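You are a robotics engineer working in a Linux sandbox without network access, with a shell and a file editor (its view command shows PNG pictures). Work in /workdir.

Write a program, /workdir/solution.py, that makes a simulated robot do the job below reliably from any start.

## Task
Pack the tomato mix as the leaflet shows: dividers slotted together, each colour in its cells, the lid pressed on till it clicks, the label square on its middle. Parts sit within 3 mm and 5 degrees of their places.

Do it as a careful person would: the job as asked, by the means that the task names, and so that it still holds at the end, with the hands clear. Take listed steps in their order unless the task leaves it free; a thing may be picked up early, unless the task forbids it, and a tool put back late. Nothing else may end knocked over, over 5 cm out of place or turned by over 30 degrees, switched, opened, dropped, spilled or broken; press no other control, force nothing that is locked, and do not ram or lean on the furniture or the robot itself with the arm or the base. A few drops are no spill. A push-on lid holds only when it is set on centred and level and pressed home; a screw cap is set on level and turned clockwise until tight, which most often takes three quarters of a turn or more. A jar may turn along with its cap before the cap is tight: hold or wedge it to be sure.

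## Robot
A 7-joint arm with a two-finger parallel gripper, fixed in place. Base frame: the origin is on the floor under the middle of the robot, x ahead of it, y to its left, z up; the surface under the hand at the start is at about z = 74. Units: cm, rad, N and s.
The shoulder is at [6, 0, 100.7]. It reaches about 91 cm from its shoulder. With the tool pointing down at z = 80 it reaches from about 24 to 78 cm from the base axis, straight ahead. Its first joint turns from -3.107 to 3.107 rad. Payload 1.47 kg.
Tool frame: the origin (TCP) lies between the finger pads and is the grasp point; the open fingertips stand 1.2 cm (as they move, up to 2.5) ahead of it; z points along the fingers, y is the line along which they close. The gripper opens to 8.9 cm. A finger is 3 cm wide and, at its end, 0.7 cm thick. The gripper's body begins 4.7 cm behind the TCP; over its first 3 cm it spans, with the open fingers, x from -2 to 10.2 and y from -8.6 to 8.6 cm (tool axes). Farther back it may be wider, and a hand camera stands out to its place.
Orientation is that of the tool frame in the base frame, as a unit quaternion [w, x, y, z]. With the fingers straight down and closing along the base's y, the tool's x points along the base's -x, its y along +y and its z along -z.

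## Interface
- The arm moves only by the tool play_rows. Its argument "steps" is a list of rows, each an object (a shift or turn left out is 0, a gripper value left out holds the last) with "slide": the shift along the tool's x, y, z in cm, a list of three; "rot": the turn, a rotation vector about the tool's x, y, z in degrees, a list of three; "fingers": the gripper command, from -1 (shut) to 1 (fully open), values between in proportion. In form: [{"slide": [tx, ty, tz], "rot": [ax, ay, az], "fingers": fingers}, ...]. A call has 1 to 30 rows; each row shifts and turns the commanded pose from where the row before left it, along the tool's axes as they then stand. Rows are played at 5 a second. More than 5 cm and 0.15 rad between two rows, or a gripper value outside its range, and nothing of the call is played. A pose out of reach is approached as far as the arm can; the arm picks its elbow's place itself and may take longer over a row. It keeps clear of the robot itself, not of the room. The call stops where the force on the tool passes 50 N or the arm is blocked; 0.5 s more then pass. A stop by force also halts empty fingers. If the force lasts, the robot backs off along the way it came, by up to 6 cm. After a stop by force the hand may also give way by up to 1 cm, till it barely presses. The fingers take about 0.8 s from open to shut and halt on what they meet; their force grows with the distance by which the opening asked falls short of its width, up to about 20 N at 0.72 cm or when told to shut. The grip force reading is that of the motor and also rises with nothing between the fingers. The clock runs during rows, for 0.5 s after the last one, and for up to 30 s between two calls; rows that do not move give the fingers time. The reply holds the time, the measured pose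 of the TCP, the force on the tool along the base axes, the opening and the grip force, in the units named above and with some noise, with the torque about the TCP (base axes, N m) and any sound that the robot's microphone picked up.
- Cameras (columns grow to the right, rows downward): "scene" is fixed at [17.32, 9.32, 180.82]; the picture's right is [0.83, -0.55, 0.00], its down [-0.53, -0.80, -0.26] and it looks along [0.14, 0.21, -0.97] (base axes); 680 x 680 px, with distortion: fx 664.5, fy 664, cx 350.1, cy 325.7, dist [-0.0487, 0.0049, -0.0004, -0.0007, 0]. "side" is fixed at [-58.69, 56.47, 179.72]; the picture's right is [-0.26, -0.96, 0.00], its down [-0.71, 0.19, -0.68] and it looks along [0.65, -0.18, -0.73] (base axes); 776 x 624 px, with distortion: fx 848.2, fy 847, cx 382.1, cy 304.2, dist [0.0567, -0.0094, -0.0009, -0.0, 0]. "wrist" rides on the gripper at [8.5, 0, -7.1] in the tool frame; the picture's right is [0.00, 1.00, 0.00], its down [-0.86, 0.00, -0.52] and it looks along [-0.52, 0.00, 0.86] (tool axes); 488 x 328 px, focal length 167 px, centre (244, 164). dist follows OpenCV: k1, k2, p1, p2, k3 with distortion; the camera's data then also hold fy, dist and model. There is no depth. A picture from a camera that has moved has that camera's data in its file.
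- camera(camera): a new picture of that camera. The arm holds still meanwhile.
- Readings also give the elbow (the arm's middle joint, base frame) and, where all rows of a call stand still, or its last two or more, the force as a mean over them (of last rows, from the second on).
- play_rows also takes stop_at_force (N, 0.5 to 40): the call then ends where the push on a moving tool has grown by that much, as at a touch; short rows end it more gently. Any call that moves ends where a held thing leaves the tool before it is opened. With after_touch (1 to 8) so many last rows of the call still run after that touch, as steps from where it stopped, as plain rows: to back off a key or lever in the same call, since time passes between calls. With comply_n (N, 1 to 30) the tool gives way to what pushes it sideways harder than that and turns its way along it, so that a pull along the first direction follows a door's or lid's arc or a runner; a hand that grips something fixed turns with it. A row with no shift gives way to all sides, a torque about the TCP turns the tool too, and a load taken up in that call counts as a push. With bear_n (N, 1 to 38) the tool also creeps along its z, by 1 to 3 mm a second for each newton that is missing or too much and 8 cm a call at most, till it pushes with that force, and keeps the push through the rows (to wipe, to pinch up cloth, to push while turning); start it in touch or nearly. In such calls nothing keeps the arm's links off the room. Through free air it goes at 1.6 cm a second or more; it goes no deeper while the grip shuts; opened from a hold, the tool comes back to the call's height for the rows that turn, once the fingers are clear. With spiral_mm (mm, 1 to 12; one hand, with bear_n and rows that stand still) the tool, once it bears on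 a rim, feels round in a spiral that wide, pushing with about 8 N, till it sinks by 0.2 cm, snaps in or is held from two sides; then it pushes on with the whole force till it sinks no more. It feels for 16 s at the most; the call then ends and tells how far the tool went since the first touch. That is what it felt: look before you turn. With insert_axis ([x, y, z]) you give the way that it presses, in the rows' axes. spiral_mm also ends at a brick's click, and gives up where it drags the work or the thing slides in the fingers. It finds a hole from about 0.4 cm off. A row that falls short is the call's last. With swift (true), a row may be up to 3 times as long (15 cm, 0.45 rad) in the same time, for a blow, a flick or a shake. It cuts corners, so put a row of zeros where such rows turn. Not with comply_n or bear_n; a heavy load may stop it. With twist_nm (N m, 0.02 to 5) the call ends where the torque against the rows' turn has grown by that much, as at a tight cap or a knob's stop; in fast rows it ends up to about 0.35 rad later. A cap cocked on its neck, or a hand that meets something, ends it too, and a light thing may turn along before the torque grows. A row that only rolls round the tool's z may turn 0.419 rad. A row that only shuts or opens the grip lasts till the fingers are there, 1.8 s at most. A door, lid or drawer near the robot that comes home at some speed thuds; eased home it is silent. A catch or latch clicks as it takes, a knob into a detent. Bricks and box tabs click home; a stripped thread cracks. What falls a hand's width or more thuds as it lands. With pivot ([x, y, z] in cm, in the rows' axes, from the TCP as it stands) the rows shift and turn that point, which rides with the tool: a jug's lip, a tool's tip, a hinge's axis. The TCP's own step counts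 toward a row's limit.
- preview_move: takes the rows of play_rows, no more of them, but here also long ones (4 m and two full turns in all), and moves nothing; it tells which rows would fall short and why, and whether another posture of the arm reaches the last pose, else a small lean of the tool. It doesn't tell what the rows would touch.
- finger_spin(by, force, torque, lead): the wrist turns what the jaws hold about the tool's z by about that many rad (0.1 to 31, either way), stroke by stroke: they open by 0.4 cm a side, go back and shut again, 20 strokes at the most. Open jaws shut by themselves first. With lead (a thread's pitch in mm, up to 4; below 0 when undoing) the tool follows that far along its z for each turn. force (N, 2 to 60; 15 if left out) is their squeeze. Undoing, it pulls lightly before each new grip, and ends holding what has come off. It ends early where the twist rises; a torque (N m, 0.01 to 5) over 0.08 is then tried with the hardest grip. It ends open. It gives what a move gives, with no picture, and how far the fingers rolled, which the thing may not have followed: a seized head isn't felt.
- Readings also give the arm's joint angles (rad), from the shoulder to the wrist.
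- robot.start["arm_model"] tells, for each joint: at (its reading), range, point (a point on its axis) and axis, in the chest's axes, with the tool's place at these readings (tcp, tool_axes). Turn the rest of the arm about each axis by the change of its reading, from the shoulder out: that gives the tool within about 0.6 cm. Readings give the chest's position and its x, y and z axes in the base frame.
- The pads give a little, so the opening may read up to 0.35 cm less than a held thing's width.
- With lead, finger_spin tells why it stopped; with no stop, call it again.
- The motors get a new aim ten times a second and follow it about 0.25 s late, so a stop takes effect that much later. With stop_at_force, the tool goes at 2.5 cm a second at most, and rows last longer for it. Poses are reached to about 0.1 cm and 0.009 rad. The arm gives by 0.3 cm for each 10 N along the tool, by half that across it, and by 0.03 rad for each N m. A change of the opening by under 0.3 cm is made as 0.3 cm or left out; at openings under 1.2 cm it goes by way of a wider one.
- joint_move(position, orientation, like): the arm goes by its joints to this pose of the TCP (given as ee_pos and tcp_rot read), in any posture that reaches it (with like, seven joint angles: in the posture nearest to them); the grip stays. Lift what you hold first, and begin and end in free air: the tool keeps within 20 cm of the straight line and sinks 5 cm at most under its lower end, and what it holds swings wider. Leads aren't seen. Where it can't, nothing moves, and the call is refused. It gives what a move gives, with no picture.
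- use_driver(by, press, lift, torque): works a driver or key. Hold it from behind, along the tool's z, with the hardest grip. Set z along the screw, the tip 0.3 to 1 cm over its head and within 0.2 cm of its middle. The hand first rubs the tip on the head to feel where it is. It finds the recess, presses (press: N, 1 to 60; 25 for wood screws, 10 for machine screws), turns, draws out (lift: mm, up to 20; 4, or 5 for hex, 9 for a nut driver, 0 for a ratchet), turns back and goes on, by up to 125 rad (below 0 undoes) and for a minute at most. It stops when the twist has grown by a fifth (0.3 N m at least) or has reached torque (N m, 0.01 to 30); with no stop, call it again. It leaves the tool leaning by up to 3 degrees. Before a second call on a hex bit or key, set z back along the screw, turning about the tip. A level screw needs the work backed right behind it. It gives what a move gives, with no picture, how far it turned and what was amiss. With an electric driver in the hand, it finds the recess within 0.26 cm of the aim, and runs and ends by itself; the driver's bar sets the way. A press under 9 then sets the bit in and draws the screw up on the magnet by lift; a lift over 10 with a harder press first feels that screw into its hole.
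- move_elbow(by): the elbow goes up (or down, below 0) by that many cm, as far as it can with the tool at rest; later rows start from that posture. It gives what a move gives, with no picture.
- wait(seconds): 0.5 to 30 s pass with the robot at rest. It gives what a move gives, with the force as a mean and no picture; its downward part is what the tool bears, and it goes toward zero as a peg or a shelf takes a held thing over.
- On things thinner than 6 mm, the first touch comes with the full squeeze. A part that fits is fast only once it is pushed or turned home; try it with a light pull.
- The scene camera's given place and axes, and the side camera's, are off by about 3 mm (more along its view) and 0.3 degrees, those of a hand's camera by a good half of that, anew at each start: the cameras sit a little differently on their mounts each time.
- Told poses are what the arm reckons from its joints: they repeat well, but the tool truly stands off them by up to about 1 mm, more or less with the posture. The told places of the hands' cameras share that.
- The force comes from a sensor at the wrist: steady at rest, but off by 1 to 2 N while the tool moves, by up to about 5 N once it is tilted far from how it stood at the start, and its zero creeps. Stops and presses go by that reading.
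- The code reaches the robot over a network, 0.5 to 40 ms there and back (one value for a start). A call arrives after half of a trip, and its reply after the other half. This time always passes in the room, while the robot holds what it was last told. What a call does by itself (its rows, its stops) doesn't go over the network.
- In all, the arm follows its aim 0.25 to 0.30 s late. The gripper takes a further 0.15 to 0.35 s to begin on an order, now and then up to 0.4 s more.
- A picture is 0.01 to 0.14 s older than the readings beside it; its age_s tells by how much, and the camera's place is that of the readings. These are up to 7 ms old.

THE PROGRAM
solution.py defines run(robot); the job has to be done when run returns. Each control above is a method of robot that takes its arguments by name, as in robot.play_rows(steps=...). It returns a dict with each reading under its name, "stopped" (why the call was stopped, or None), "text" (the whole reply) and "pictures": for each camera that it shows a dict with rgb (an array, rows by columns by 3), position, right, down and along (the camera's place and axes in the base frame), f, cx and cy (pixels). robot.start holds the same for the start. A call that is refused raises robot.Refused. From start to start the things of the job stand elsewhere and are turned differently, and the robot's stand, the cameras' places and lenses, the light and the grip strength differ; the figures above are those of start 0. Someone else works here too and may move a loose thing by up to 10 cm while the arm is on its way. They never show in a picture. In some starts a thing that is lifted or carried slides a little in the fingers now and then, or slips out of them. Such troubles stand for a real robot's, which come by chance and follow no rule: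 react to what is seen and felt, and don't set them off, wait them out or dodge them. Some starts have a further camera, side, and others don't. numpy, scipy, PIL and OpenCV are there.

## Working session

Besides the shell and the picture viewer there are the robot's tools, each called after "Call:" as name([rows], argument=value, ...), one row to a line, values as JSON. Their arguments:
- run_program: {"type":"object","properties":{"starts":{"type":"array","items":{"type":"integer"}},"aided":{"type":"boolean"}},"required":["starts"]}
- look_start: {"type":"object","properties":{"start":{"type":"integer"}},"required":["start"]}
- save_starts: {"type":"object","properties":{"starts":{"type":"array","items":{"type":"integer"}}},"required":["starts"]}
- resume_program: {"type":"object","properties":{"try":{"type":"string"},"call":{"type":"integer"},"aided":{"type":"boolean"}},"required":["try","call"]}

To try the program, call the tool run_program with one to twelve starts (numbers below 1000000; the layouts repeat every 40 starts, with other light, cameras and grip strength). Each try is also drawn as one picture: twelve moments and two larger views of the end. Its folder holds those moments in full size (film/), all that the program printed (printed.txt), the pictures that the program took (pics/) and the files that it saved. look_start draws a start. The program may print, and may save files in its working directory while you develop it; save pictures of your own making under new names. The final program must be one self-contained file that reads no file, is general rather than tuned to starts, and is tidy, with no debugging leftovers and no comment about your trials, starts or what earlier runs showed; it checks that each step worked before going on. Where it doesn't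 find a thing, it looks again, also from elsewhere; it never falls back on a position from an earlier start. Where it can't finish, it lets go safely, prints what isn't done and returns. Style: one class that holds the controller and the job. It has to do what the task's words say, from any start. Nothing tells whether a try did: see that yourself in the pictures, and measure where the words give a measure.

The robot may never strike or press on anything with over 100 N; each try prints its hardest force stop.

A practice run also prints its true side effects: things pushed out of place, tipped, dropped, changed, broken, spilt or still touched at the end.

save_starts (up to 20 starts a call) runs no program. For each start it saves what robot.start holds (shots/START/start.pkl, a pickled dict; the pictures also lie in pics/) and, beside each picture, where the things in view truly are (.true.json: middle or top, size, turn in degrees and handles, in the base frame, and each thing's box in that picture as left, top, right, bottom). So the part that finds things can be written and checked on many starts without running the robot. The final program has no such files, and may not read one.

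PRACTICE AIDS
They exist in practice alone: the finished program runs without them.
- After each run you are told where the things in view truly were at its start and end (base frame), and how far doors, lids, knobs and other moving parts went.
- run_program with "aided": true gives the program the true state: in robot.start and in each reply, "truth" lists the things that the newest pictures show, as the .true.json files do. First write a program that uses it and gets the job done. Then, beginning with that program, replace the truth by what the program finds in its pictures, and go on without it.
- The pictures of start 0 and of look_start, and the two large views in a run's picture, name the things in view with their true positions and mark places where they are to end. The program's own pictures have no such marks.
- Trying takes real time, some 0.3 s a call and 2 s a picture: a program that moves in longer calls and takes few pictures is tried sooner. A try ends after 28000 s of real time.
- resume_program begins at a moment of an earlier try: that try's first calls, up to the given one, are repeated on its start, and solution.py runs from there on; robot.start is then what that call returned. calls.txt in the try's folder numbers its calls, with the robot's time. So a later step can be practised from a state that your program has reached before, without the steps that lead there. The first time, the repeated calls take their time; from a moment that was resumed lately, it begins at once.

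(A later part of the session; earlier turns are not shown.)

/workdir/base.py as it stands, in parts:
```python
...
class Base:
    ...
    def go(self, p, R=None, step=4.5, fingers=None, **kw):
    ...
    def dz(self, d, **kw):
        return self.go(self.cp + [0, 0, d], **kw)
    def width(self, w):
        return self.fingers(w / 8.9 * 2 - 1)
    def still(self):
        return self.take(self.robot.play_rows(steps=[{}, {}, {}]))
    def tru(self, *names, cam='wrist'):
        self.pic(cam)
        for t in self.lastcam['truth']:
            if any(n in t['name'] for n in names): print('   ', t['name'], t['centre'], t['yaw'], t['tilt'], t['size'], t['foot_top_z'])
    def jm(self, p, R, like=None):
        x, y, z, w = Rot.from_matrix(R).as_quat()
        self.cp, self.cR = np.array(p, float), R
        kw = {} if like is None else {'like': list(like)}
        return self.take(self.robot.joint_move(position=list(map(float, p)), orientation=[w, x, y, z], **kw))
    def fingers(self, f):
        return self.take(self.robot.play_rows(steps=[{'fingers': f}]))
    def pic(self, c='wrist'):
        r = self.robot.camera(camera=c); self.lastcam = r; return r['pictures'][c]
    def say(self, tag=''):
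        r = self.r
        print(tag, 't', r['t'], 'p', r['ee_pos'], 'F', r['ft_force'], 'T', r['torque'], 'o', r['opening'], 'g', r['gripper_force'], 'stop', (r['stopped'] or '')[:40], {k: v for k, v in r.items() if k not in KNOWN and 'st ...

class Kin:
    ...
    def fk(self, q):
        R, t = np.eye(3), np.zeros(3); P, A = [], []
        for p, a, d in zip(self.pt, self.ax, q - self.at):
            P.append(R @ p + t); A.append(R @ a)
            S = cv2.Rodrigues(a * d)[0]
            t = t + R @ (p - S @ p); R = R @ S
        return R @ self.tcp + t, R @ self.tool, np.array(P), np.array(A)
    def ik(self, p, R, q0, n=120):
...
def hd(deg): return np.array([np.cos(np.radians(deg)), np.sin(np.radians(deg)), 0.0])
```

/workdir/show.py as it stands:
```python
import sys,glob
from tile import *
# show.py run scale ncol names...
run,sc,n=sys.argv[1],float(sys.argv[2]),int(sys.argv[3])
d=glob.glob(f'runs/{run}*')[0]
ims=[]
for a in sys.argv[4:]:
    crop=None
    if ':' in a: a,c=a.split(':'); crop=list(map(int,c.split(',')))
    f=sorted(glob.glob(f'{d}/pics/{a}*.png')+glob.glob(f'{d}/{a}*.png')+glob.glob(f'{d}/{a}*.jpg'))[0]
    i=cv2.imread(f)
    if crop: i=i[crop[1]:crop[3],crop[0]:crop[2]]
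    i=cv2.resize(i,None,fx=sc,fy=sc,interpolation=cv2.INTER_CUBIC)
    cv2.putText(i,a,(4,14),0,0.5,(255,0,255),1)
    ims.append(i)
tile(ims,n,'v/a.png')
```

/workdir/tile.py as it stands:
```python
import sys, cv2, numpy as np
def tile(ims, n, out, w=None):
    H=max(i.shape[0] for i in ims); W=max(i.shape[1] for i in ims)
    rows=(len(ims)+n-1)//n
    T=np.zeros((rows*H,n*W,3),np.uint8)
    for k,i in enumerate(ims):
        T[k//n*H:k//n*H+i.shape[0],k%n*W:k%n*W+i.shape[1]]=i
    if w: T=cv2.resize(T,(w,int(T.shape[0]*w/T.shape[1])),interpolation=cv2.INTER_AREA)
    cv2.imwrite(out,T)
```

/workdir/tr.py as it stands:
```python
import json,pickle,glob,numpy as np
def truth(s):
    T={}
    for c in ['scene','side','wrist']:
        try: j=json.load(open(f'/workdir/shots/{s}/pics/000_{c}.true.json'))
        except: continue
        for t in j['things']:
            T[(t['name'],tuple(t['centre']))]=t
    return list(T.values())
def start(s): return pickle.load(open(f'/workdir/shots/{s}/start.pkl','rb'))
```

View /workdir/v/a.png

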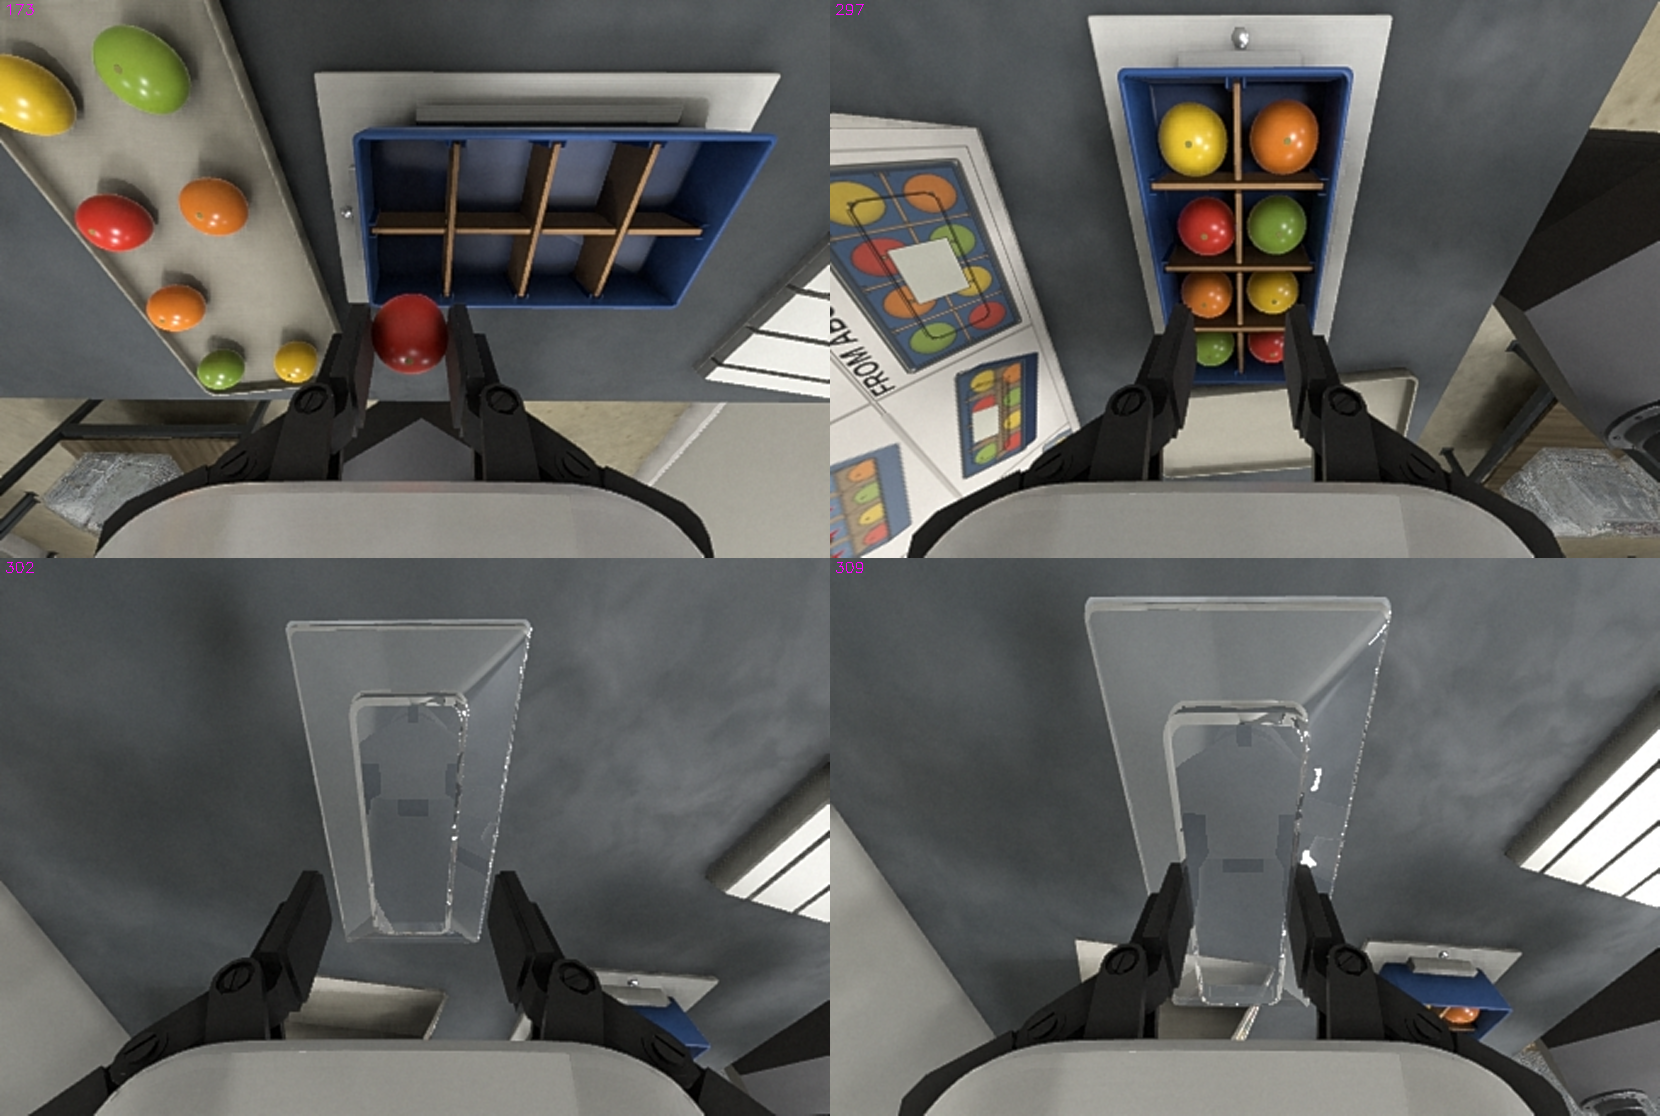

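Call:
resume_program(try="008_start0", call=269, aided=true)

```text
start 0: the program ran to its end; ended at 361 s after 40 calls; force stops 0; side effects: none; picture: runs/009_start0/film.png
truly, at the start (base frame, cm): long divider middle [56.3, 10.7, 76.1], turned -56.0 degrees; short divider middle [46.3, 4.0, 76.1], turned -56.0 degrees; short divider middle [49.7, 6.3, 76.1], turned -56.0 degrees; short divider middle [53.0, 8.5, 76.1], turned -56.0 degrees; cocktail tomato middle [20.3, 42.6, 76.0], turned -126.0 degrees; cocktail tomato middle [22.9, 57.6, 76.0], turned -79.0 degrees; cocktail tomato middle [10.8, 41.2, 76.0], turned -32.0 degrees; cocktail tomato middle [24.3, 48.1, 76.0], turned 15.0 degrees; cocktail tomato middle [28.4, 53.6, 76.0], turned 62.0 degrees; cocktail tomato middle [14.8, 46.6, 76.0], turned 109.0 degrees; cocktail tomato middle [18.9, 52.1, 76.0], turned 156.0 degrees; cocktail tomato middle [16.3, 37.1, 76.0], turned -157.0 degrees; tomato label middle [5.4, 62.8, 81.0], turned -64.0 degrees; domed lid middle [69.4, 31.2, 75.0], turned 141.0 degrees; cell punnet middle [37.5, 33.9, 76.6], turned -45.0 degrees; pulp tray middle [19.6, 47.4, 74.7], turned -36.0 degrees
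truly, at the end (base frame, cm): long divider middle [37.7, 33.9, 76.5], turned -45.0 degrees; short divider middle [41.1, 30.5, 76.5], turned 45.0 degrees; short divider middle [37.6, 34.0, 76.5], turned 45.0 degrees; short divider middle [34.2, 37.4, 76.5], turned 45.0 degrees; cocktail tomato middle [30.9, 37.4, 76.6], turned -127.0 degrees; cocktail tomato middle [44.2, 30.7, 76.6], turned -83.0 degrees; cocktail tomato middle [37.6, 30.7, 76.6], turned -28.0 degrees; cocktail tomato middle [40.9, 27.2, 76.6], turned 9.0 degrees; cocktail tomato middle [34.0, 40.8, 76.6], turned 66.0 degrees; cocktail tomato middle [37.4, 37.4, 76.6], turned 107.0 degrees; cocktail tomato middle [40.5, 33.8, 76.6], turned 156.0 degrees; cocktail tomato middle [34.3, 34.0, 76.6], turned -159.0 degrees; tomato label middle [5.4, 62.8, 81.0], turned -64.0 degrees; domed lid middle [37.6, 33.9, 79.0], turned 135.0 degrees; cell punnet middle [37.6, 33.9, 76.6], turned -45.0 degrees; pulp tray middle [19.6, 47.4, 74.7], turned -36.0 degrees
28]
elbow: [14.51, 8.3, 128.0]
joints allow a turn about the tool's z of: [1.571, -5.411]
chest position: [-0.03, -0.05, 100.72]
chest axes: [[1.0, 0.0, 0.0005], [0.0, 1.0, 0.0005], [-0.0005, -0.0005, 1.0]]
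    domed lid [37.7, 34.0, 78.9] 135.0 0 [20.5, 10.8, 2.1] [77.9, 80.0]
    cell punnet [37.7, 34.0, 76.6] -45.0 0 [19.8, 10.0, 4.0] [74.6, 78.6]
    domed lid [37.6, 33.9, 79.0] 135.0 0 [20.5, 10.8, 2.1] [77.9, 80.0]
    cell punnet [37.6, 33.9, 76.6] -45.0 0 [19.8, 10.0, 4.0] [74.6, 78.6]
```

```bash
cd /workdir; cat $(ls -d runs/* | tail -1)/printed.txt | grep -v '^ *$'; ls $(ls -d runs/* | tail -1)/pics | grep png | tr '\n' ' '; tail -3 $(ls -d runs/* | tail -1)/calls.txt
```

```text
    domed lid [37.7, 33.9, 85.7] 135.0 1 [20.5, 10.8, 2.1] [84.6, 86.9]
    cell punnet [37.7, 33.9, 76.6] -45.0 0 [19.8, 10.0, 4.0] [74.6, 78.6]
    domed lid [37.7, 34.0, 80.6] 135.0 0 [20.5, 10.8, 2.1] [79.6, 81.7]
    cell punnet [37.7, 33.9, 76.6] -45.0 0 [19.8, 10.0, 4.0] [74.6, 78.6]
touch t 331.9 p [37.76, 34.0, 81.25] F [-0.7, -0.5, 0.7] T [0.04, -0.06, 0.0] o 5.2 g 20.0 stop stopped in row 18: the force on the tool {}
    domed lid [37.7, 34.0, 79.1] 135.0 0 [20.5, 10.8, 2.1] [78.0, 80.2]
    cell punnet [37.7, 34.0, 76.6] -45.0 0 [19.8, 10.0, 4.0] [74.6, 78.6]
press t 333.8 p [37.76, 34.0, 81.23] F [-0.6, -0.5, 2.1] T [0.07, -0.09, 0.0] o 5.2 g 20.1 stop  {}
press t 335.7 p [37.77, 34.01, 81.22] F [-1.2, -1.2, 4.3] T [0.07, -0.08, 0.01] o 5.2 g 20.0 stop  {}
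press t 337.6 p [37.77, 34.01, 81.22] F [-2.1, -2.0, 6.5] T [0.03, -0.06, 0.01] o 5.2 g 20.0 stop  {}
press t 339.5 p [37.77, 34.02, 81.2] F [-3.6, -3.5, 10.7] T [-0.02, -0.03, 0.01] o 5.2 g 19.9 stop  {}
press t 341.4 p [37.78, 34.03, 81.2] F [-4.1, -4.2, 12.8] T [-0.05, 0.02, 0.01] o 5.2 g 19.9 stop  {}
press t 343.3 p [37.71, 33.96, 81.09] F [-5.2, -5.3, 13.5] T [-0.06, 0.03, 0.01] o 5.2 g 20.0 stop  {'heard': 'snap'}
press t 345.2 p [37.71, 33.97, 81.09] F [-5.9, -6.6, 15.6] T [-0.1, 0.09, 0.02] o 5.2 g 20.1 stop  {}
press t 347.1 p [37.72, 33.97, 81.08] F [-6.5, -7.1, 17.8] T [-0.16, 0.14, 0.02] o 5.2 g 20.5 stop  {}
press t 349.0 p [37.72, 33.98, 81.07] F [-7.0, -7.9, 19.7] T [-0.19, 0.2, 0.02] o 5.2 g 20.0 stop  {}
press t 350.9 p [37.71, 33.97, 81.07] F [-6.6, -7.0, 20.9] T [-0.23, 0.21, 0.01] o 5.2 g 19.9 stop  {}
press t 352.8 p [37.72, 33.98, 81.06] F [-8.3, -9.1, 23.8] T [-0.28, 0.26, 0.02] o 5.2 g 19.7 stop  {}
press t 354.7 p [37.71, 33.98, 81.05] F [-8.7, -9.1, 27.0] T [-0.28, 0.26, 0.01] o 5.2 g 20.0 stop  {}
t: 354.7
ee_pos: [37.71, 33.98, 81.05]
tcp_rot: [0.001, 0.924, -0.383, 0.001]
ft_force: [-8.7, -9.1, 27.0]
mean force: [-8.67, -9.19, 26.94]
torque: [-0.28, 0.26, 0.01]
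opening: 5.2
gripper_force: 20.0
joint angles: [0.742, 0.232, 0.079, 2.25, -0.033, 0.661, 1.628]
elbow: [14.51, 8.3, 128.0]
joints allow a turn about the tool's z of: [1.571, -5.411]
chest position: [-0.03, -0.05, 100.72]
chest axes: [[1.0, 0.0, 0.0005], [0.0, 1.0, 0.0005], [-0.0005, -0.0005, 1.0]]
    domed lid [37.7, 34.0, 78.9] 135.0 0 [20.5, 10.8, 2.1] [77.9, 80.0]
    cell punnet [37.7, 34.0, 76.6] -45.0 0 [19.8, 10.0, 4.0] [74.6, 78.6]
    domed lid [37.6, 33.9, 79.0] 135.0 0 [20.5, 10.8, 2.1] [77.9, 80.0]
    cell punnet [37.6, 33.9, 76.6] -45.0 0 [19.8, 10.0, 4.0] [74.6, 78.6]
312_wrist.png 313_scene.png 314_side.png 316_wrist.png 318_wrist.png 344_wrist.png 348_wrist.png 349_side.png 352_wrist.png 307 358.5 s camera
308 361.4 s play_rows
309 361.4 s camera
```

```bash
cd /workdir; cat >> base.py <<'E'
def level(head, pitch, up):
    """Fingers along heading, dipped by pitch, closing in the vertical plane; up=+1: the tool's y is up."""
    d = hd(head); a = np.radians(pitch)
    z = d * np.cos(a) + [0, 0, -np.sin(a)]
    y = up * (d * np.sin(a) + [0, 0, np.cos(a)])
    return np.column_stack([np.cross(y, z), y, z])
E
cat > iktest.py <<'E'
from base import *
from tr import *
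K=Kin(start(0))
def sols(p,R):
    out=[]
    w=p-24.7*R[:,2]; az=np.arctan2(w[1],w[0]-6)
    for q5 in (-1.5,0,1.5):
        for q7 in (-1.6,1.6):
            q,e=K.ik(p,R,[az,0.3,0,1.8,q5,0.3,q7])
            if e<0.2 and not any(np.abs(q-o).max()<.2 for o in out): out.append(q)
    return out
if __name__=='__main__':
  for s in [0,2,3,4,7,13,14,21,24,31,37]:
    T={t['name']:t for t in truth(s)}
    l=T['tomato label']
    print(s,l['centre'],l['yaw'])
    for up in (1,):
        R=level(l['yaw']+90,15,up); p=np.array(l['centre'])-R[:,2]*3.4
        for q in sols(p,R): print('   pick',up,q.round(2),K.fk(q)[2][3].round(0))
        if 'cell punnet' in T:
          c=T['cell punnet']
          R=level(c['yaw']+90,35,up); p=np.array(c['centre'][:2]+[80.5])-R[:,2]*5
          for q in sols(p,R): print('   put ',up,q.round(2),K.fk(q)[2][3].round(0))
E
python3 iktest.py
```

```text
0 [5.4, 62.8, 81.0] -64.0
   pick 1 [ 2.    0.83  0.    1.66 -1.43  1.35  0.9 ] [ -4.  23. 117.]
   pick 1 [1.06 1.99 1.59 1.76 3.   2.34 0.12] [15. 26. 89.]
   put  1 [ 0.88  0.36 -0.    2.94  0.08 -1.11 -1.56] [ 16.  12. 126.]
2 [45.3, 51.3, 81.0] -89.0
   pick 1 [ 1.28  0.74  0.    1.83 -1.68  1.19  0.98] [ 13.  23. 119.]
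   pick 1 [0.2  1.97 1.5  1.95 3.   2.13 0.07] [31. 11. 89.]
3 [55.0, 29.7, 81.0] -70.0
   pick 1 [ 0.67  0.37  0.    2.48 -2.78  1.03  1.46] [ 18.  10. 126.]
   pick 1 [ 0.73  0.86 -0.    2.4   0.37 -1.42 -1.53] [ 25.  17. 116.]
   put  1 [-1.27 -1.5   1.83  3.1   2.78  1.24 -3.  ] [  2.  30. 101.]
   put  1 [-0.28 -0.26  0.    2.92  2.66  0.51  1.83] [  4.   1. 130.]
4 [6.8, 78.1, 81.0] -66.0
   pick 1 [ 1.9   1.57 -0.    0.36 -1.35  1.39  0.33] [-3. 28. 95.]
   pick 1 [1.67 1.84 1.9  0.52 3.   1.72 0.11] [-2. 28. 95.]
   put  1 [ 1.13 -0.01 -0.    2.67 -2.55  0.52  1.25] [  8.   4. 130.]
   put  1 [ 1.36  0.38 -0.    2.84  0.55 -1.02 -1.52] [  9.  15. 126.]
7 [47.0, 52.0, 81.0] -118.0
   pick 1 [ 1.32  1.16  0.    1.06 -1.22  1.59  0.69] [ 13.  28. 108.]
   pick 1 [0.77 1.95 1.82 1.13 3.   2.32 0.18] [22. 23. 91.]
   put  1 [ 0.2   0.05  0.    2.59 -2.78  0.47  1.36] [ 12.   1. 130.]
   put  1 [ 0.34  0.39 -0.    2.8   0.33 -1.   -1.55] [ 21.   5. 126.]
   put  1 [ 2.19  2.01 -1.23  2.73  2.58  1.03 -2.2 ] [-5. 24. 87.]
13 [51.0, 42.2, 81.0] -62.0
   pick 1 [ 0.9   0.46  0.    2.31 -2.66  0.97  1.4 ] [ 17.  14. 125.]
   pick 1 [ 0.98  0.89 -0.    2.23  0.49 -1.29 -1.58] [ 21.  22. 115.]
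   pick 1 [ 2.35  1.9  -1.28  2.14  3.    0.39 -2.63] [-10.  23.  90.]
   put  1 [ 0.09 -0.29 -0.    2.94 -2.98  0.47  1.48] [  3.  -0. 130.]
   put  1 [-0.85 -1.18  1.74  3.    2.76  0.63 -3.  ] [ -8.  24. 111.]
14 [29.5, 71.5, 81.0] -23.0
   pick 1 [ 1.28  0.74  0.    1.77 -2.97  0.69  1.47] [ 13.  23. 119.]
   pick 1 [ 1.32  1.05 -0.    1.77  0.17 -0.98 -1.63] [ 13.  27. 111.]
   put  1 [ 0.68  0.52  0.    2.45 -0.12 -0.78 -1.54] [ 21.  12. 124.]
   put  1 [0.73 0.34 0.   2.16 2.99 0.32 1.68] [ 17.  10. 127.]
   put  1 [ 2.14  1.39 -1.4   2.35  2.55  0.94 -3.  ] [ -5.  27. 105.]
21 [39.0, 42.0, 81.0] -118.0
   pick 1 [ 1.4   0.79  0.    1.72 -1.16  1.54  0.98] [ 10.  24. 118.]
24 [7.8, 52.8, 81.0] -23.0
   pick 1 [ 1.8   0.32  0.    2.58 -2.45  1.12  1.41] [  3.  14. 127.]
   pick 1 [ 1.9   0.85 -0.    2.47  0.71 -1.44 -1.45] [ -2.  24. 116.]
   put  1 [ 0.61  0.36  0.    2.93 -0.16 -1.11 -1.6 ] [ 18.   9. 126.]
   put  1 [ 0.69 -0.06  0.    2.71  2.97  0.47  1.67] [  9.   2. 130.]
31 [86.2, -20.1, 81.0] -163.0
   put  1 [-0.84  0.51  0.    2.45 -0.06 -0.78 -1.56] [ 19. -14. 124.]
   put  1 [-1.87  1.53  1.49  2.3   0.6  -1.23  3.  ] [  2. -30. 102.]
   put  1 [ 0.6   1.36 -1.38  2.34  2.55  0.88 -3.  ] [ 33.  12. 106.]
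37 [55.7, 31.3, 81.0] -56.0
   pick 1 [ 0.53  0.86  0.    2.39 -0.06 -1.42 -1.58] [ 28.  13. 116.]
   put  1 [-1.27 -1.5   1.83  3.1   2.78  1.24 -3.  ] [  2.  30. 101.]
   put  1 [-0.28 -0.26  0.    2.92  2.66  0.51  1.83] [  4.   1. 130.]
```

```bash
cd /workdir; cat > explore.py <<'E'
def run(robot):
    b = Base(robot)
    pc = np.array([37.6, 33.9, 76.6]); py = -45
    ex, ey = hd(py), hd(py + 90)
    def at(c, z): return np.array([c[0], c[1], z])
    L = np.array([5.4, 62.8, 81.0]); ly = -64
    d = hd(ly + 90)
    b.go(at(pc, 98)); b.width(2.0)
    R = level(ly + 90, 15, 1)
    tip = L - d * (2.1 - 1.1)
    p = tip - R[:, 2] * 2.47
    q, e = b.K.ik(p - d * 5 + [0, 0, 12], R, [2, .8, 0, 1.7, -1.4, 1.35, .9])
    b.jm(p - d * 5 + [0, 0, 12], R, q); b.say('jm'); print(q, b.r['joint angles'])
    b.go(p - d * 5); b.pic(); b.pic('side')
    b.go(p, step=0.4, stop_at_force=4); b.say('in'); b.tru('label')
    b.fingers(-1); b.say('grip'); b.tru('label'); b.pic('side')
    for k in range(5):
        b.go(b.cp - d * 0.8 + [0, 0, 0.15], step=0.2); b.say('pull'); b.tru('tomato label')
    b.dz(5); b.tru('label'); b.pic('side'); b.pic('scene')
    print(' '*2000)
E
cat base.py explore.py > solution.py
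```

```text
(no output)
```

Call:
resume_program(try="009_start0", call=308, aided=true)

```text
start 0: the program crashed; ended at 364 s after 3 calls; force stops 0; side effects: none; picture: runs/010_start0/film.png
truly, at the start (base frame, cm): long divider middle [56.3, 10.7, 76.1], turned -56.0 degrees; short divider middle [46.3, 4.0, 76.1], turned -56.0 degrees; short divider middle [49.7, 6.3, 76.1], turned -56.0 degrees; short divider middle [53.0, 8.5, 76.1], turned -56.0 degrees; cocktail tomato middle [20.3, 42.6, 76.0], turned -126.0 degrees; cocktail tomato middle [22.9, 57.6, 76.0], turned -79.0 degrees; cocktail tomato middle [10.8, 41.2, 76.0], turned -32.0 degrees; cocktail tomato middle [24.3, 48.1, 76.0], turned 15.0 degrees; cocktail tomato middle [28.4, 53.6, 76.0], turned 62.0 degrees; cocktail tomato middle [14.8, 46.6, 76.0], turned 109.0 degrees; cocktail tomato middle [18.9, 52.1, 76.0], turned 156.0 degrees; cocktail tomato middle [16.3, 37.1, 76.0], turned -157.0 degrees; tomato label middle [5.4, 62.8, 81.0], turned -64.0 degrees; domed lid middle [69.4, 31.2, 75.0], turned 141.0 degrees; cell punnet middle [37.5, 33.9, 76.6], turned -45.0 degrees; pulp tray middle [19.6, 47.4, 74.7], turned -36.0 degrees
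truly, at the end (base frame, cm): long divider middle [37.7, 33.9, 76.5], turned -45.0 degrees; short divider middle [41.1, 30.5, 76.5], turned 45.0 degrees; short divider middle [37.6, 34.0, 76.5], turned 45.0 degrees; short divider middle [34.2, 37.4, 76.5], turned 45.0 degrees; cocktail tomato middle [30.9, 37.4, 76.6], turned -127.0 degrees; cocktail tomato middle [44.2, 30.7, 76.6], turned -83.0 degrees; cocktail tomato middle [37.6, 30.7, 76.6], turned -28.0 degrees; cocktail tomato middle [40.9, 27.2, 76.6], turned 9.0 degrees; cocktail tomato middle [34.0, 40.8, 76.6], turned 66.0 degrees; cocktail tomato middle [37.4, 37.4, 76.6], turned 107.0 degrees; cocktail tomato middle [40.5, 33.8, 76.6], turned 156.0 degrees; cocktail tomato middle [34.3, 34.0, 76.6], turned -159.0 degrees; tomato label middle [5.4, 62.8, 81.0], turned -64.0 degrees; domed lid middle [37.6, 33.9, 79.0], turned 135.0 degrees; cell punnet middle [37.6, 33.9, 76.6], turned -45.0 degrees; pulp tray middle [19.6, 47.4, 74.7], turned -36.0 degrees
Traceback (most recent call last):
  File "solution.py", line 136, in run
    b.jm(p - d * 5 + [0, 0, 12], R, q); b.say('jm'); print(q, b.r['joint angles'])
    ~~~~^^^^^^^^^^^^^^^^^^^^^^^^^^^^^^
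  File "solution.py", line 73, in jm
    return self.take(self.robot.joint_move(position=list(map(float, p)), orientation=[w, x, y, z], **kw))
                     ~~~~~~~~~~~~~~~~~~~~~^^^^^^^^^^^^^^^^^^^^^^^^^^^^^^^^^^^^^^^^^^^^^^^^^^^^^^^^^^^^^^
Refused: it found no way there; nothing moved
```

```bash
cd /workdir; cat > last.sh <<'E'
d=$(ls -d /workdir/runs/* | tail -1); grep -v '^ *$' $d/printed.txt | cut -c1-220; ls $d/pics | grep png | sed 's/.png//' | tr '\n' ' '; echo; tail -2 $d/calls.txt
E
sh last.sh
```

```text
Traceback (most recent call last):
  File "solution.py", line 136, in run
    b.jm(p - d * 5 + [0, 0, 12], R, q); b.say('jm'); print(q, b.r['joint angles'])
    ~~~~^^^^^^^^^^^^^^^^^^^^^^^^^^^^^^
  File "solution.py", line 73, in jm
    return self.take(self.robot.joint_move(position=list(map(float, p)), orientation=[w, x, y, z], **kw))
                     ~~~~~~~~~~~~~~~~~~~~~^^^^^^^^^^^^^^^^^^^^^^^^^^^^^^^^^^^^^^^^^^^^^^^^^^^^^^^^^^^^^^
Refused: it found no way there; nothing moved

309 362.6 s play_rows
310 363.9 s play_rowsls: cannot access '/workdir/runs/010_start0/pics': No such file or directory
```

```bash
cd /workdir; cat > geo.py <<'E'
import numpy as np, cv2
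def Kd(c): return np.array([[c['f'],0,c['cx']],[0,c.get('fy',c['f']),c['cy']],[0,0,1.]]), np.array(c.get('dist',[0]*5),float)
def axes(c): return np.array([c['right'],c['down'],c['along']],float)
def back(c,uv,z):
    K,D=Kd(c); n=cv2.undistortPoints(np.array(uv,float).reshape(-1,1,2),K,D).reshape(-1,2)
    d=np.c_[n,np.ones(len(n))]@axes(c); o=np.array(c['position'],float)
    return o+d*((z-o[2])/d[:,2])[:,None]
def proj(c,P):
    K,D=Kd(c); X=(np.array(P,float).reshape(-1,3)-c['position'])@axes(c).T
    return cv2.projectPoints(X,np.zeros(3),np.zeros(3),K,D)[0].reshape(-1,2)
def ortho(c,z,x0,x1,y0,y1,res):
    xs=np.arange(x1,x0,-res); ys=np.arange(y1,y0,-res)
    X,Y=np.meshgrid(xs,ys,indexing='ij'); uv=proj(c,np.c_[X.ravel(),Y.ravel(),np.full(X.size,z)]).reshape(*X.shape,2).astype('f4')
    return cv2.remap(c['rgb'],uv[...,0],uv[...,1],cv2.INTER_LINEAR)
E
python3 -c "
from tr import *; from geo import *; from tile import *
for s,uv in [(0,(175,562)),(1,(78,448)),(3,(480,655)),(4,(228,578)),(6,(278,575))]:
    c=start(s)['pictures']['scene']; print(s,back(c,uv,74).round(1),c['position'])
tile([ortho(start(s)['pictures']['scene'],74,-30,110,-90,110,0.8)[...,::-1] for s in range(40)],8,'v/a.png')
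"
```

```text
0 [[-10.   16.7  74. ]] [ 17.32   9.32 180.82]
1 [[-9.6 16.7 74. ]] [ 37.72  12.51 182.98]
3 [[-10.7  17.4  74. ]] [ 29.38  11.62 179.05]
4 [[-10.9  16.6  74. ]] [  8.8   11.34 180.86]
6 [[-10.2  17.6  74. ]] [ 21.04  28.83 180.44]
```

View /workdir/v/a.png

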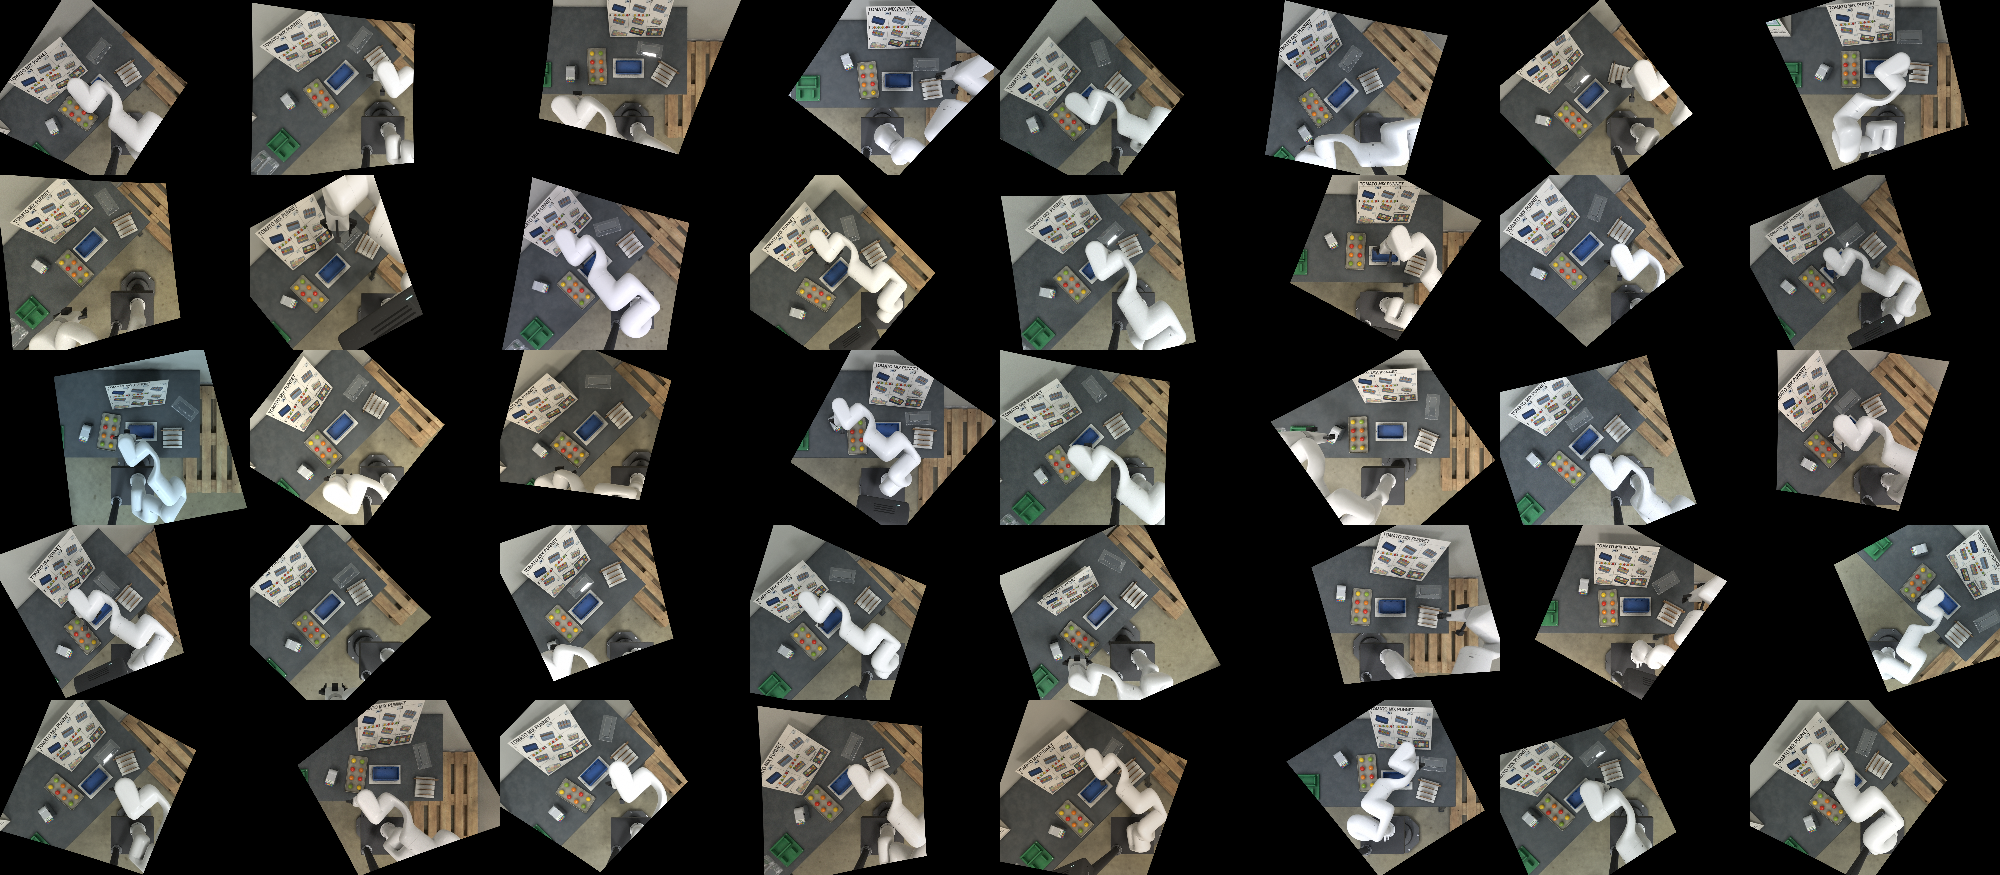

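```bash
cd /workdir; python3 - <<'E'
s=open('explore.py').read()
s=s.replace("[2, .8, 0, 1.7, -1.4, 1.35, .9]","[1.5, .8, 0.7, 1.7, -2.0, 1.35, .9]")
open('explore.py','w').write(s)
E
cat base.py explore.py > solution.py
```

```text
(no output)
```

Call:
resume_program(try="009_start0", call=308, aided=true)

```text
start 0: the program ran to its end; ended at 381 s after 25 calls; force stops 0; side effects: mix label is still touched; picture: runs/011_start0/film.png
truly, at the start (base frame, cm): long divider middle [56.3, 10.7, 76.1], turned -56.0 degrees; short divider middle [46.3, 4.0, 76.1], turned -56.0 degrees; short divider middle [49.7, 6.3, 76.1], turned -56.0 degrees; short divider middle [53.0, 8.5, 76.1], turned -56.0 degrees; cocktail tomato middle [20.3, 42.6, 76.0], turned -126.0 degrees; cocktail tomato middle [22.9, 57.6, 76.0], turned -79.0 degrees; cocktail tomato middle [10.8, 41.2, 76.0], turned -32.0 degrees; cocktail tomato middle [24.3, 48.1, 76.0], turned 15.0 degrees; cocktail tomato middle [28.4, 53.6, 76.0], turned 62.0 degrees; cocktail tomato middle [14.8, 46.6, 76.0], turned 109.0 degrees; cocktail tomato middle [18.9, 52.1, 76.0], turned 156.0 degrees; cocktail tomato middle [16.3, 37.1, 76.0], turned -157.0 degrees; tomato label middle [5.4, 62.8, 81.0], turned -64.0 degrees; domed lid middle [69.4, 31.2, 75.0], turned 141.0 degrees; cell punnet middle [37.5, 33.9, 76.6], turned -45.0 degrees; pulp tray middle [19.6, 47.4, 74.7], turned -36.0 degrees
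truly, at the end (base frame, cm): long divider middle [37.7, 33.9, 76.5], turned -45.0 degrees; short divider middle [41.1, 30.5, 76.5], turned 45.0 degrees; short divider middle [37.6, 34.0, 76.5], turned 45.0 degrees; short divider middle [34.2, 37.4, 76.5], turned 45.0 degrees; cocktail tomato middle [30.9, 37.4, 76.6], turned -127.0 degrees; cocktail tomato middle [44.2, 30.7, 76.6], turned -83.0 degrees; cocktail tomato middle [37.6, 30.7, 76.6], turned -28.0 degrees; cocktail tomato middle [40.9, 27.2, 76.6], turned 9.0 degrees; cocktail tomato middle [34.0, 40.8, 76.6], turned 66.0 degrees; cocktail tomato middle [37.4, 37.4, 76.6], turned 107.0 degrees; cocktail tomato middle [40.5, 33.8, 76.6], turned 156.0 degrees; cocktail tomato middle [34.3, 34.0, 76.6], turned -159.0 degrees; tomato label middle [1.6, 61.1, 86.1], turned -63.0 degrees; domed lid middle [37.6, 33.9, 79.0], turned 135.0 degrees; narrow label dispenser middle [4.2, 62.4, 80.3], turned -63.0 degrees; pulp tray middle [19.6, 47.4, 74.7], turned -36.0 degrees
 t 378.5 p [-0.31, 59.94, 82.01] F [1.5, 3.8, -8.7] T [-0.28, 0.1, -0.66] o 0.05 g 15.6 stop  {}
    tomato label [2.7, 61.5, 81.4] -63.0 1 [6.0, 4.2, 0.0] [81.2, 81.7]
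pull t 380.1 p [-1.07, 59.63, 82.25] F [1.4, 4.2, -9.0] T [-0.3, 0.09, -0.61] o 0.05 g 15.3 stop  {}
    tomato label [2.0, 61.2, 81.6] -63.0 2 [6.0, 4.2, 0.0] [81.4, 81.9]
    tomato label [1.5, 61.1, 86.1] -63.0 33 [6.0, 4.2, 0.0] [85.1, 87.1]
    narrow label dispenser [4.2, 62.4, 80.3] -63.0 33 [7.2, 12.0, 7.3] [74.0, 86.7]
```

```bash
cd /workdir; sh last.sh
```

```text
jm t 366.5 p [-2.2, 59.1, 93.61] F [-0.9, 3.5, -0.4] T [-0.13, -0.07, -0.53] o 2.0 g 0.1 stop  {}
[ 1.57076746  0.70967983  0.70028816  1.71183602 -1.62457012  1.76631955
  0.75624078] [1.588, 0.698, 0.675, 1.71, -1.607, 1.751, 0.756]
in t 370.9 p [2.41, 61.3, 81.66] F [-0.5, 3.3, -0.2] T [-0.12, -0.04, -0.48] o 2.0 g 0.0 stop  {}
    tomato label [5.4, 62.8, 81.0] -64.0 0 [6.0, 4.2, 0.0] [81.0, 81.1]
    narrow label dispenser [10.5, 65.4, 77.6] -64.0 0 [7.2, 12.0, 7.3] [74.0, 81.2]
grip t 372.2 p [2.41, 61.32, 81.76] F [-0.3, 3.3, 2.1] T [-0.12, -0.2, -0.59] o 0.05 g 16.1 stop  {}
    tomato label [5.4, 62.9, 81.2] -64.0 0 [6.0, 4.2, 0.0] [81.0, 81.4]
    narrow label dispenser [10.5, 65.4, 77.6] -64.0 0 [7.2, 12.0, 7.3] [74.0, 81.2]
pull t 373.8 p [2.2, 61.11, 81.78] F [5.1, 8.2, -1.3] T [-0.19, -0.22, -0.18] o 0.05 g 16.0 stop  {}
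    tomato label [5.2, 62.7, 81.2] -63.0 0 [6.0, 4.2, 0.0] [81.0, 81.4]
pull t 375.4 p [1.28, 60.68, 81.77] F [3.4, 5.6, -2.2] T [-0.11, -0.09, -0.54] o 0.05 g 15.7 stop  {}
    tomato label [4.3, 62.2, 81.2] -63.0 0 [6.0, 4.2, 0.0] [81.0, 81.4]
pull t 377.0 p [0.46, 60.24, 81.79] F [3.0, 5.1, -5.0] T [-0.16, 0.03, -0.56] o 0.05 g 16.0 stop  {}
    tomato label [3.5, 61.8, 81.2] -63.0 0 [6.0, 4.2, 0.0] [81.0, 81.4]
pull t 378.5 p [-0.31, 59.94, 82.01] F [1.5, 3.8, -8.7] T [-0.28, 0.1, -0.66] o 0.05 g 15.6 stop  {}
    tomato label [2.7, 61.5, 81.4] -63.0 1 [6.0, 4.2, 0.0] [81.2, 81.7]
pull t 380.1 p [-1.07, 59.63, 82.25] F [1.4, 4.2, -9.0] T [-0.3, 0.09, -0.61] o 0.05 g 15.3 stop  {}
    tomato label [2.0, 61.2, 81.6] -63.0 2 [6.0, 4.2, 0.0] [81.4, 81.9]
    tomato label [1.5, 61.1, 86.1] -63.0 33 [6.0, 4.2, 0.0] [85.1, 87.1]
    narrow label dispenser [4.2, 62.4, 80.3] -63.0 33 [7.2, 12.0, 7.3] [74.0, 86.7]
359_wrist 360_side 362_wrist 364_wrist 365_side 367_wrist 369_wrist 371_wrist 374_wrist 376_wrist 378_wrist 379_side 380_scene 
332 381.1 s camera
333 381.1 s camera
```

```bash
cd /workdir; python3 show.py 011 2.5 2 359:90,30,400,260 362:90,30,400,260 364:90,30,400,260 376:90,30,400,260 378:90,30,400,260 379:60,370,370,600
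```

```text
(no output)
```

View /workdir/v/a.png

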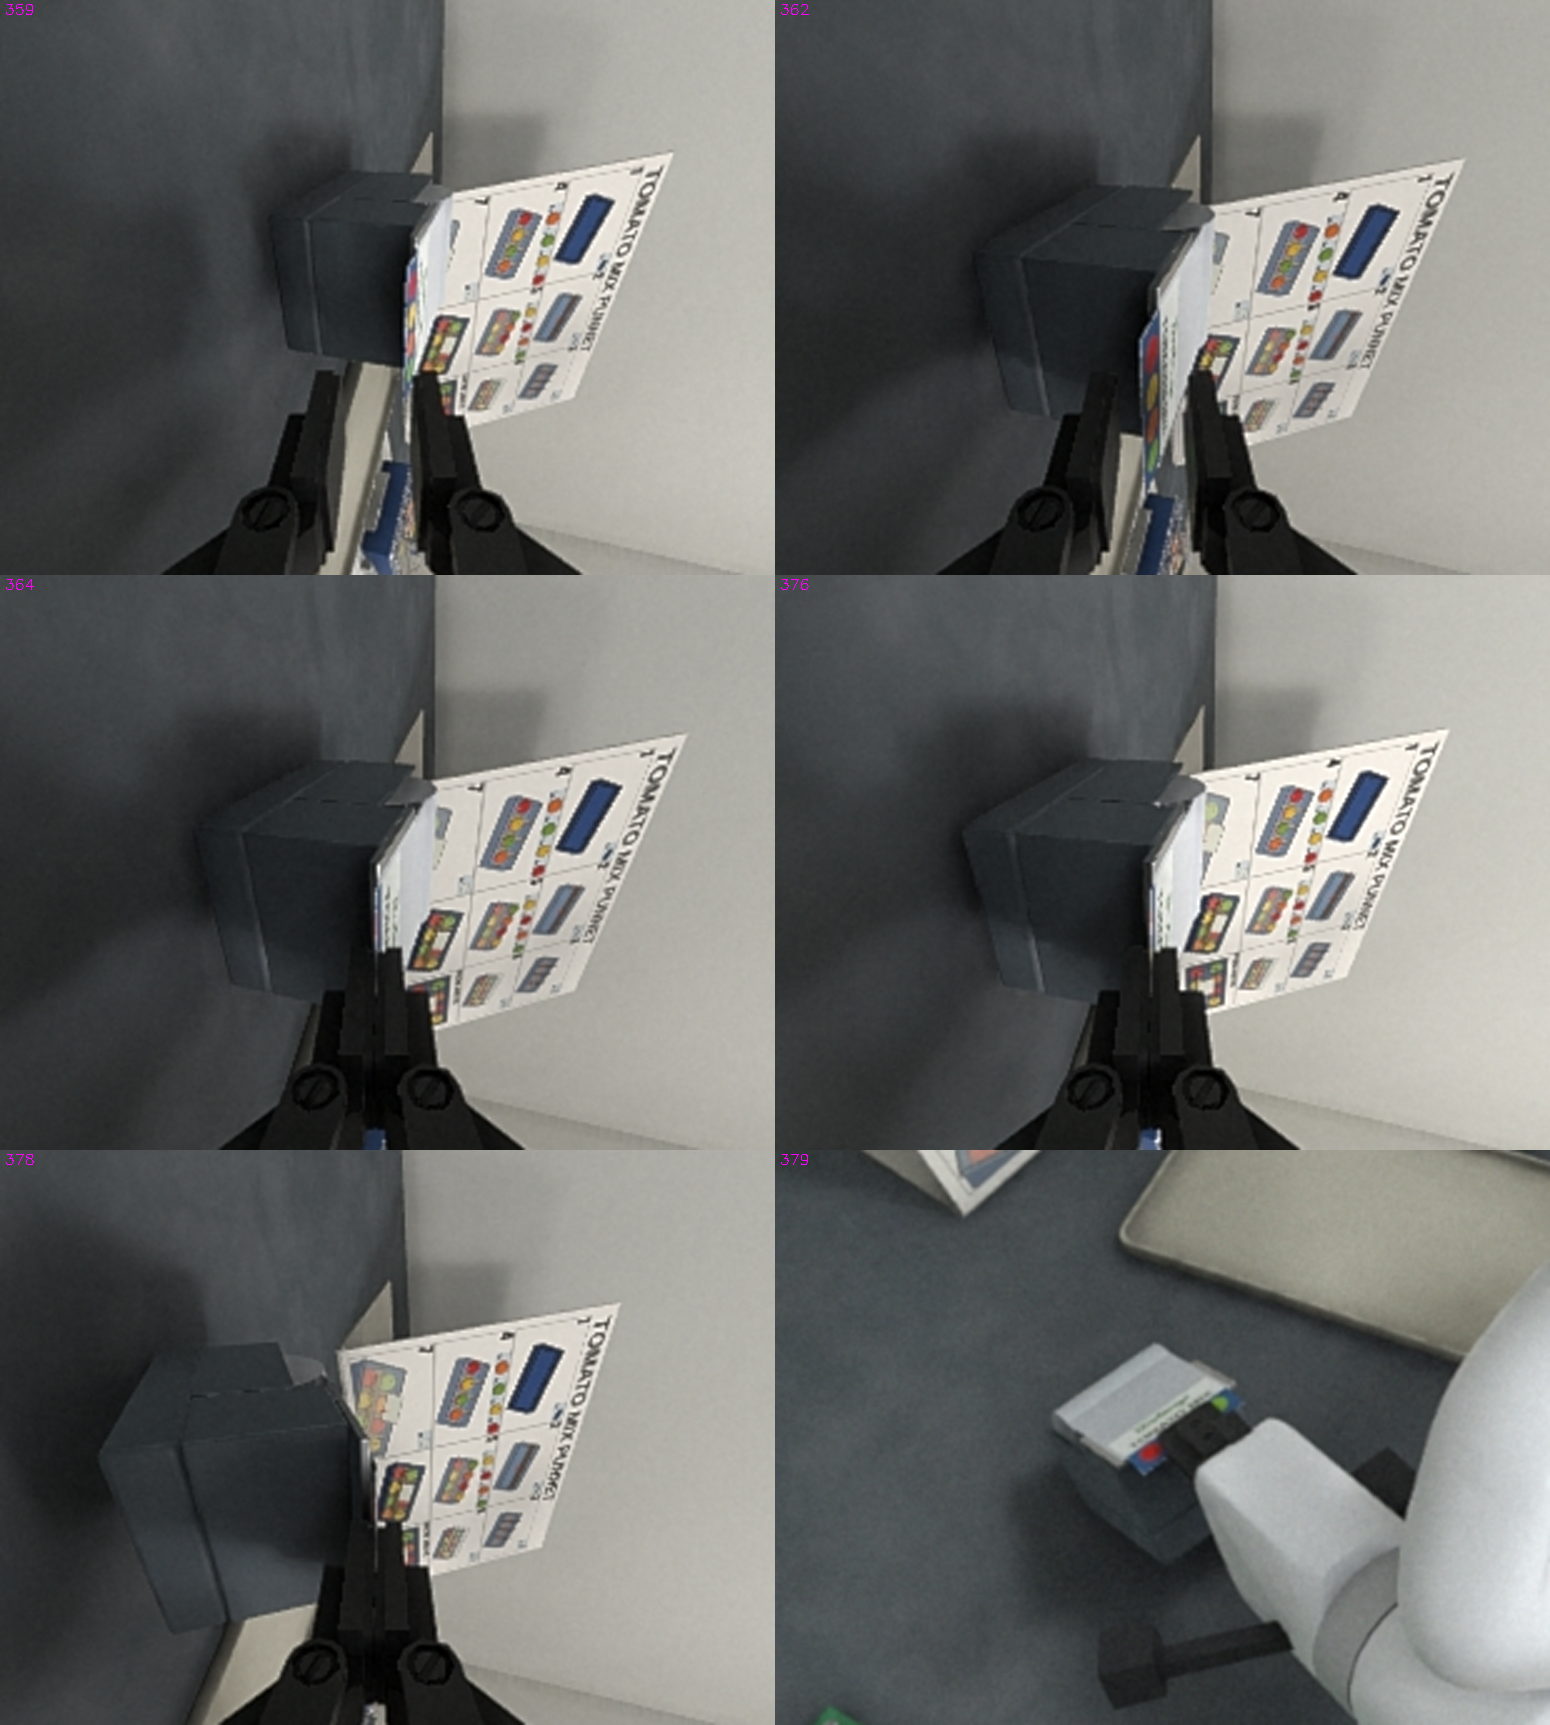

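```bash
cd /workdir; cat runs/011*/calls.txt | tail -26 | head -10; cat > explore.py <<'E'
def run(robot):
    b = Base(robot)
    L = np.array([5.4, 62.8, 81.0]); ly = -64
    d = hd(ly + 90); up = np.array([0, 0, 1.0])
    R = level(ly + 90, 15, 1)
    tip = L - d * (2.1 - 1.0)
    b.go(tip - R[:, 2] * 2.47, R, step=0.5)
    b.fingers(-1); b.still(); b.say('grip'); F0 = np.array(b.r['ft_force'])
    edge = L - d * 0.3; free = 0.8
    def pose(s, th, pitch):
        R = level(ly + 90, pitch, 1); a = np.radians(th)
        tip = edge + d * s + (free + s) * (-d * np.cos(a) + up * np.sin(a))
        b.go(tip - R[:, 2] * 2.47, R, step=0.3); b.still()
        F = np.array(b.r['ft_force']) - F0
        print(s, th, 'F along', round(F @ d, 1), 'up', round(F[2], 1), b.r.get('heard')); b.tru('label')
    pose(0, 30, 30); pose(0, 50, 45); pose(0, 70, 55)
    for s in (0.3, 0.6, 1.0, 1.4, 1.8, 2.2, 2.6, 3.2):
        pose(s, 70, 55)
    b.pic('side')
    b.dz(5); b.tru('label'); b.pic('side'); b.pic('scene')
    print(' '*2000)
E
cat base.py explore.py > solution.py
```

```text
308 361.4 s play_rows
309 362.6 s play_rows
310 363.9 s play_rows
311 366.5 s joint_move
312 367.6 s play_rows
313 367.6 s camera
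314 367.7 s camera
315 370.9 s play_rows
316 370.9 s camera
317 372.2 s play_rows
```

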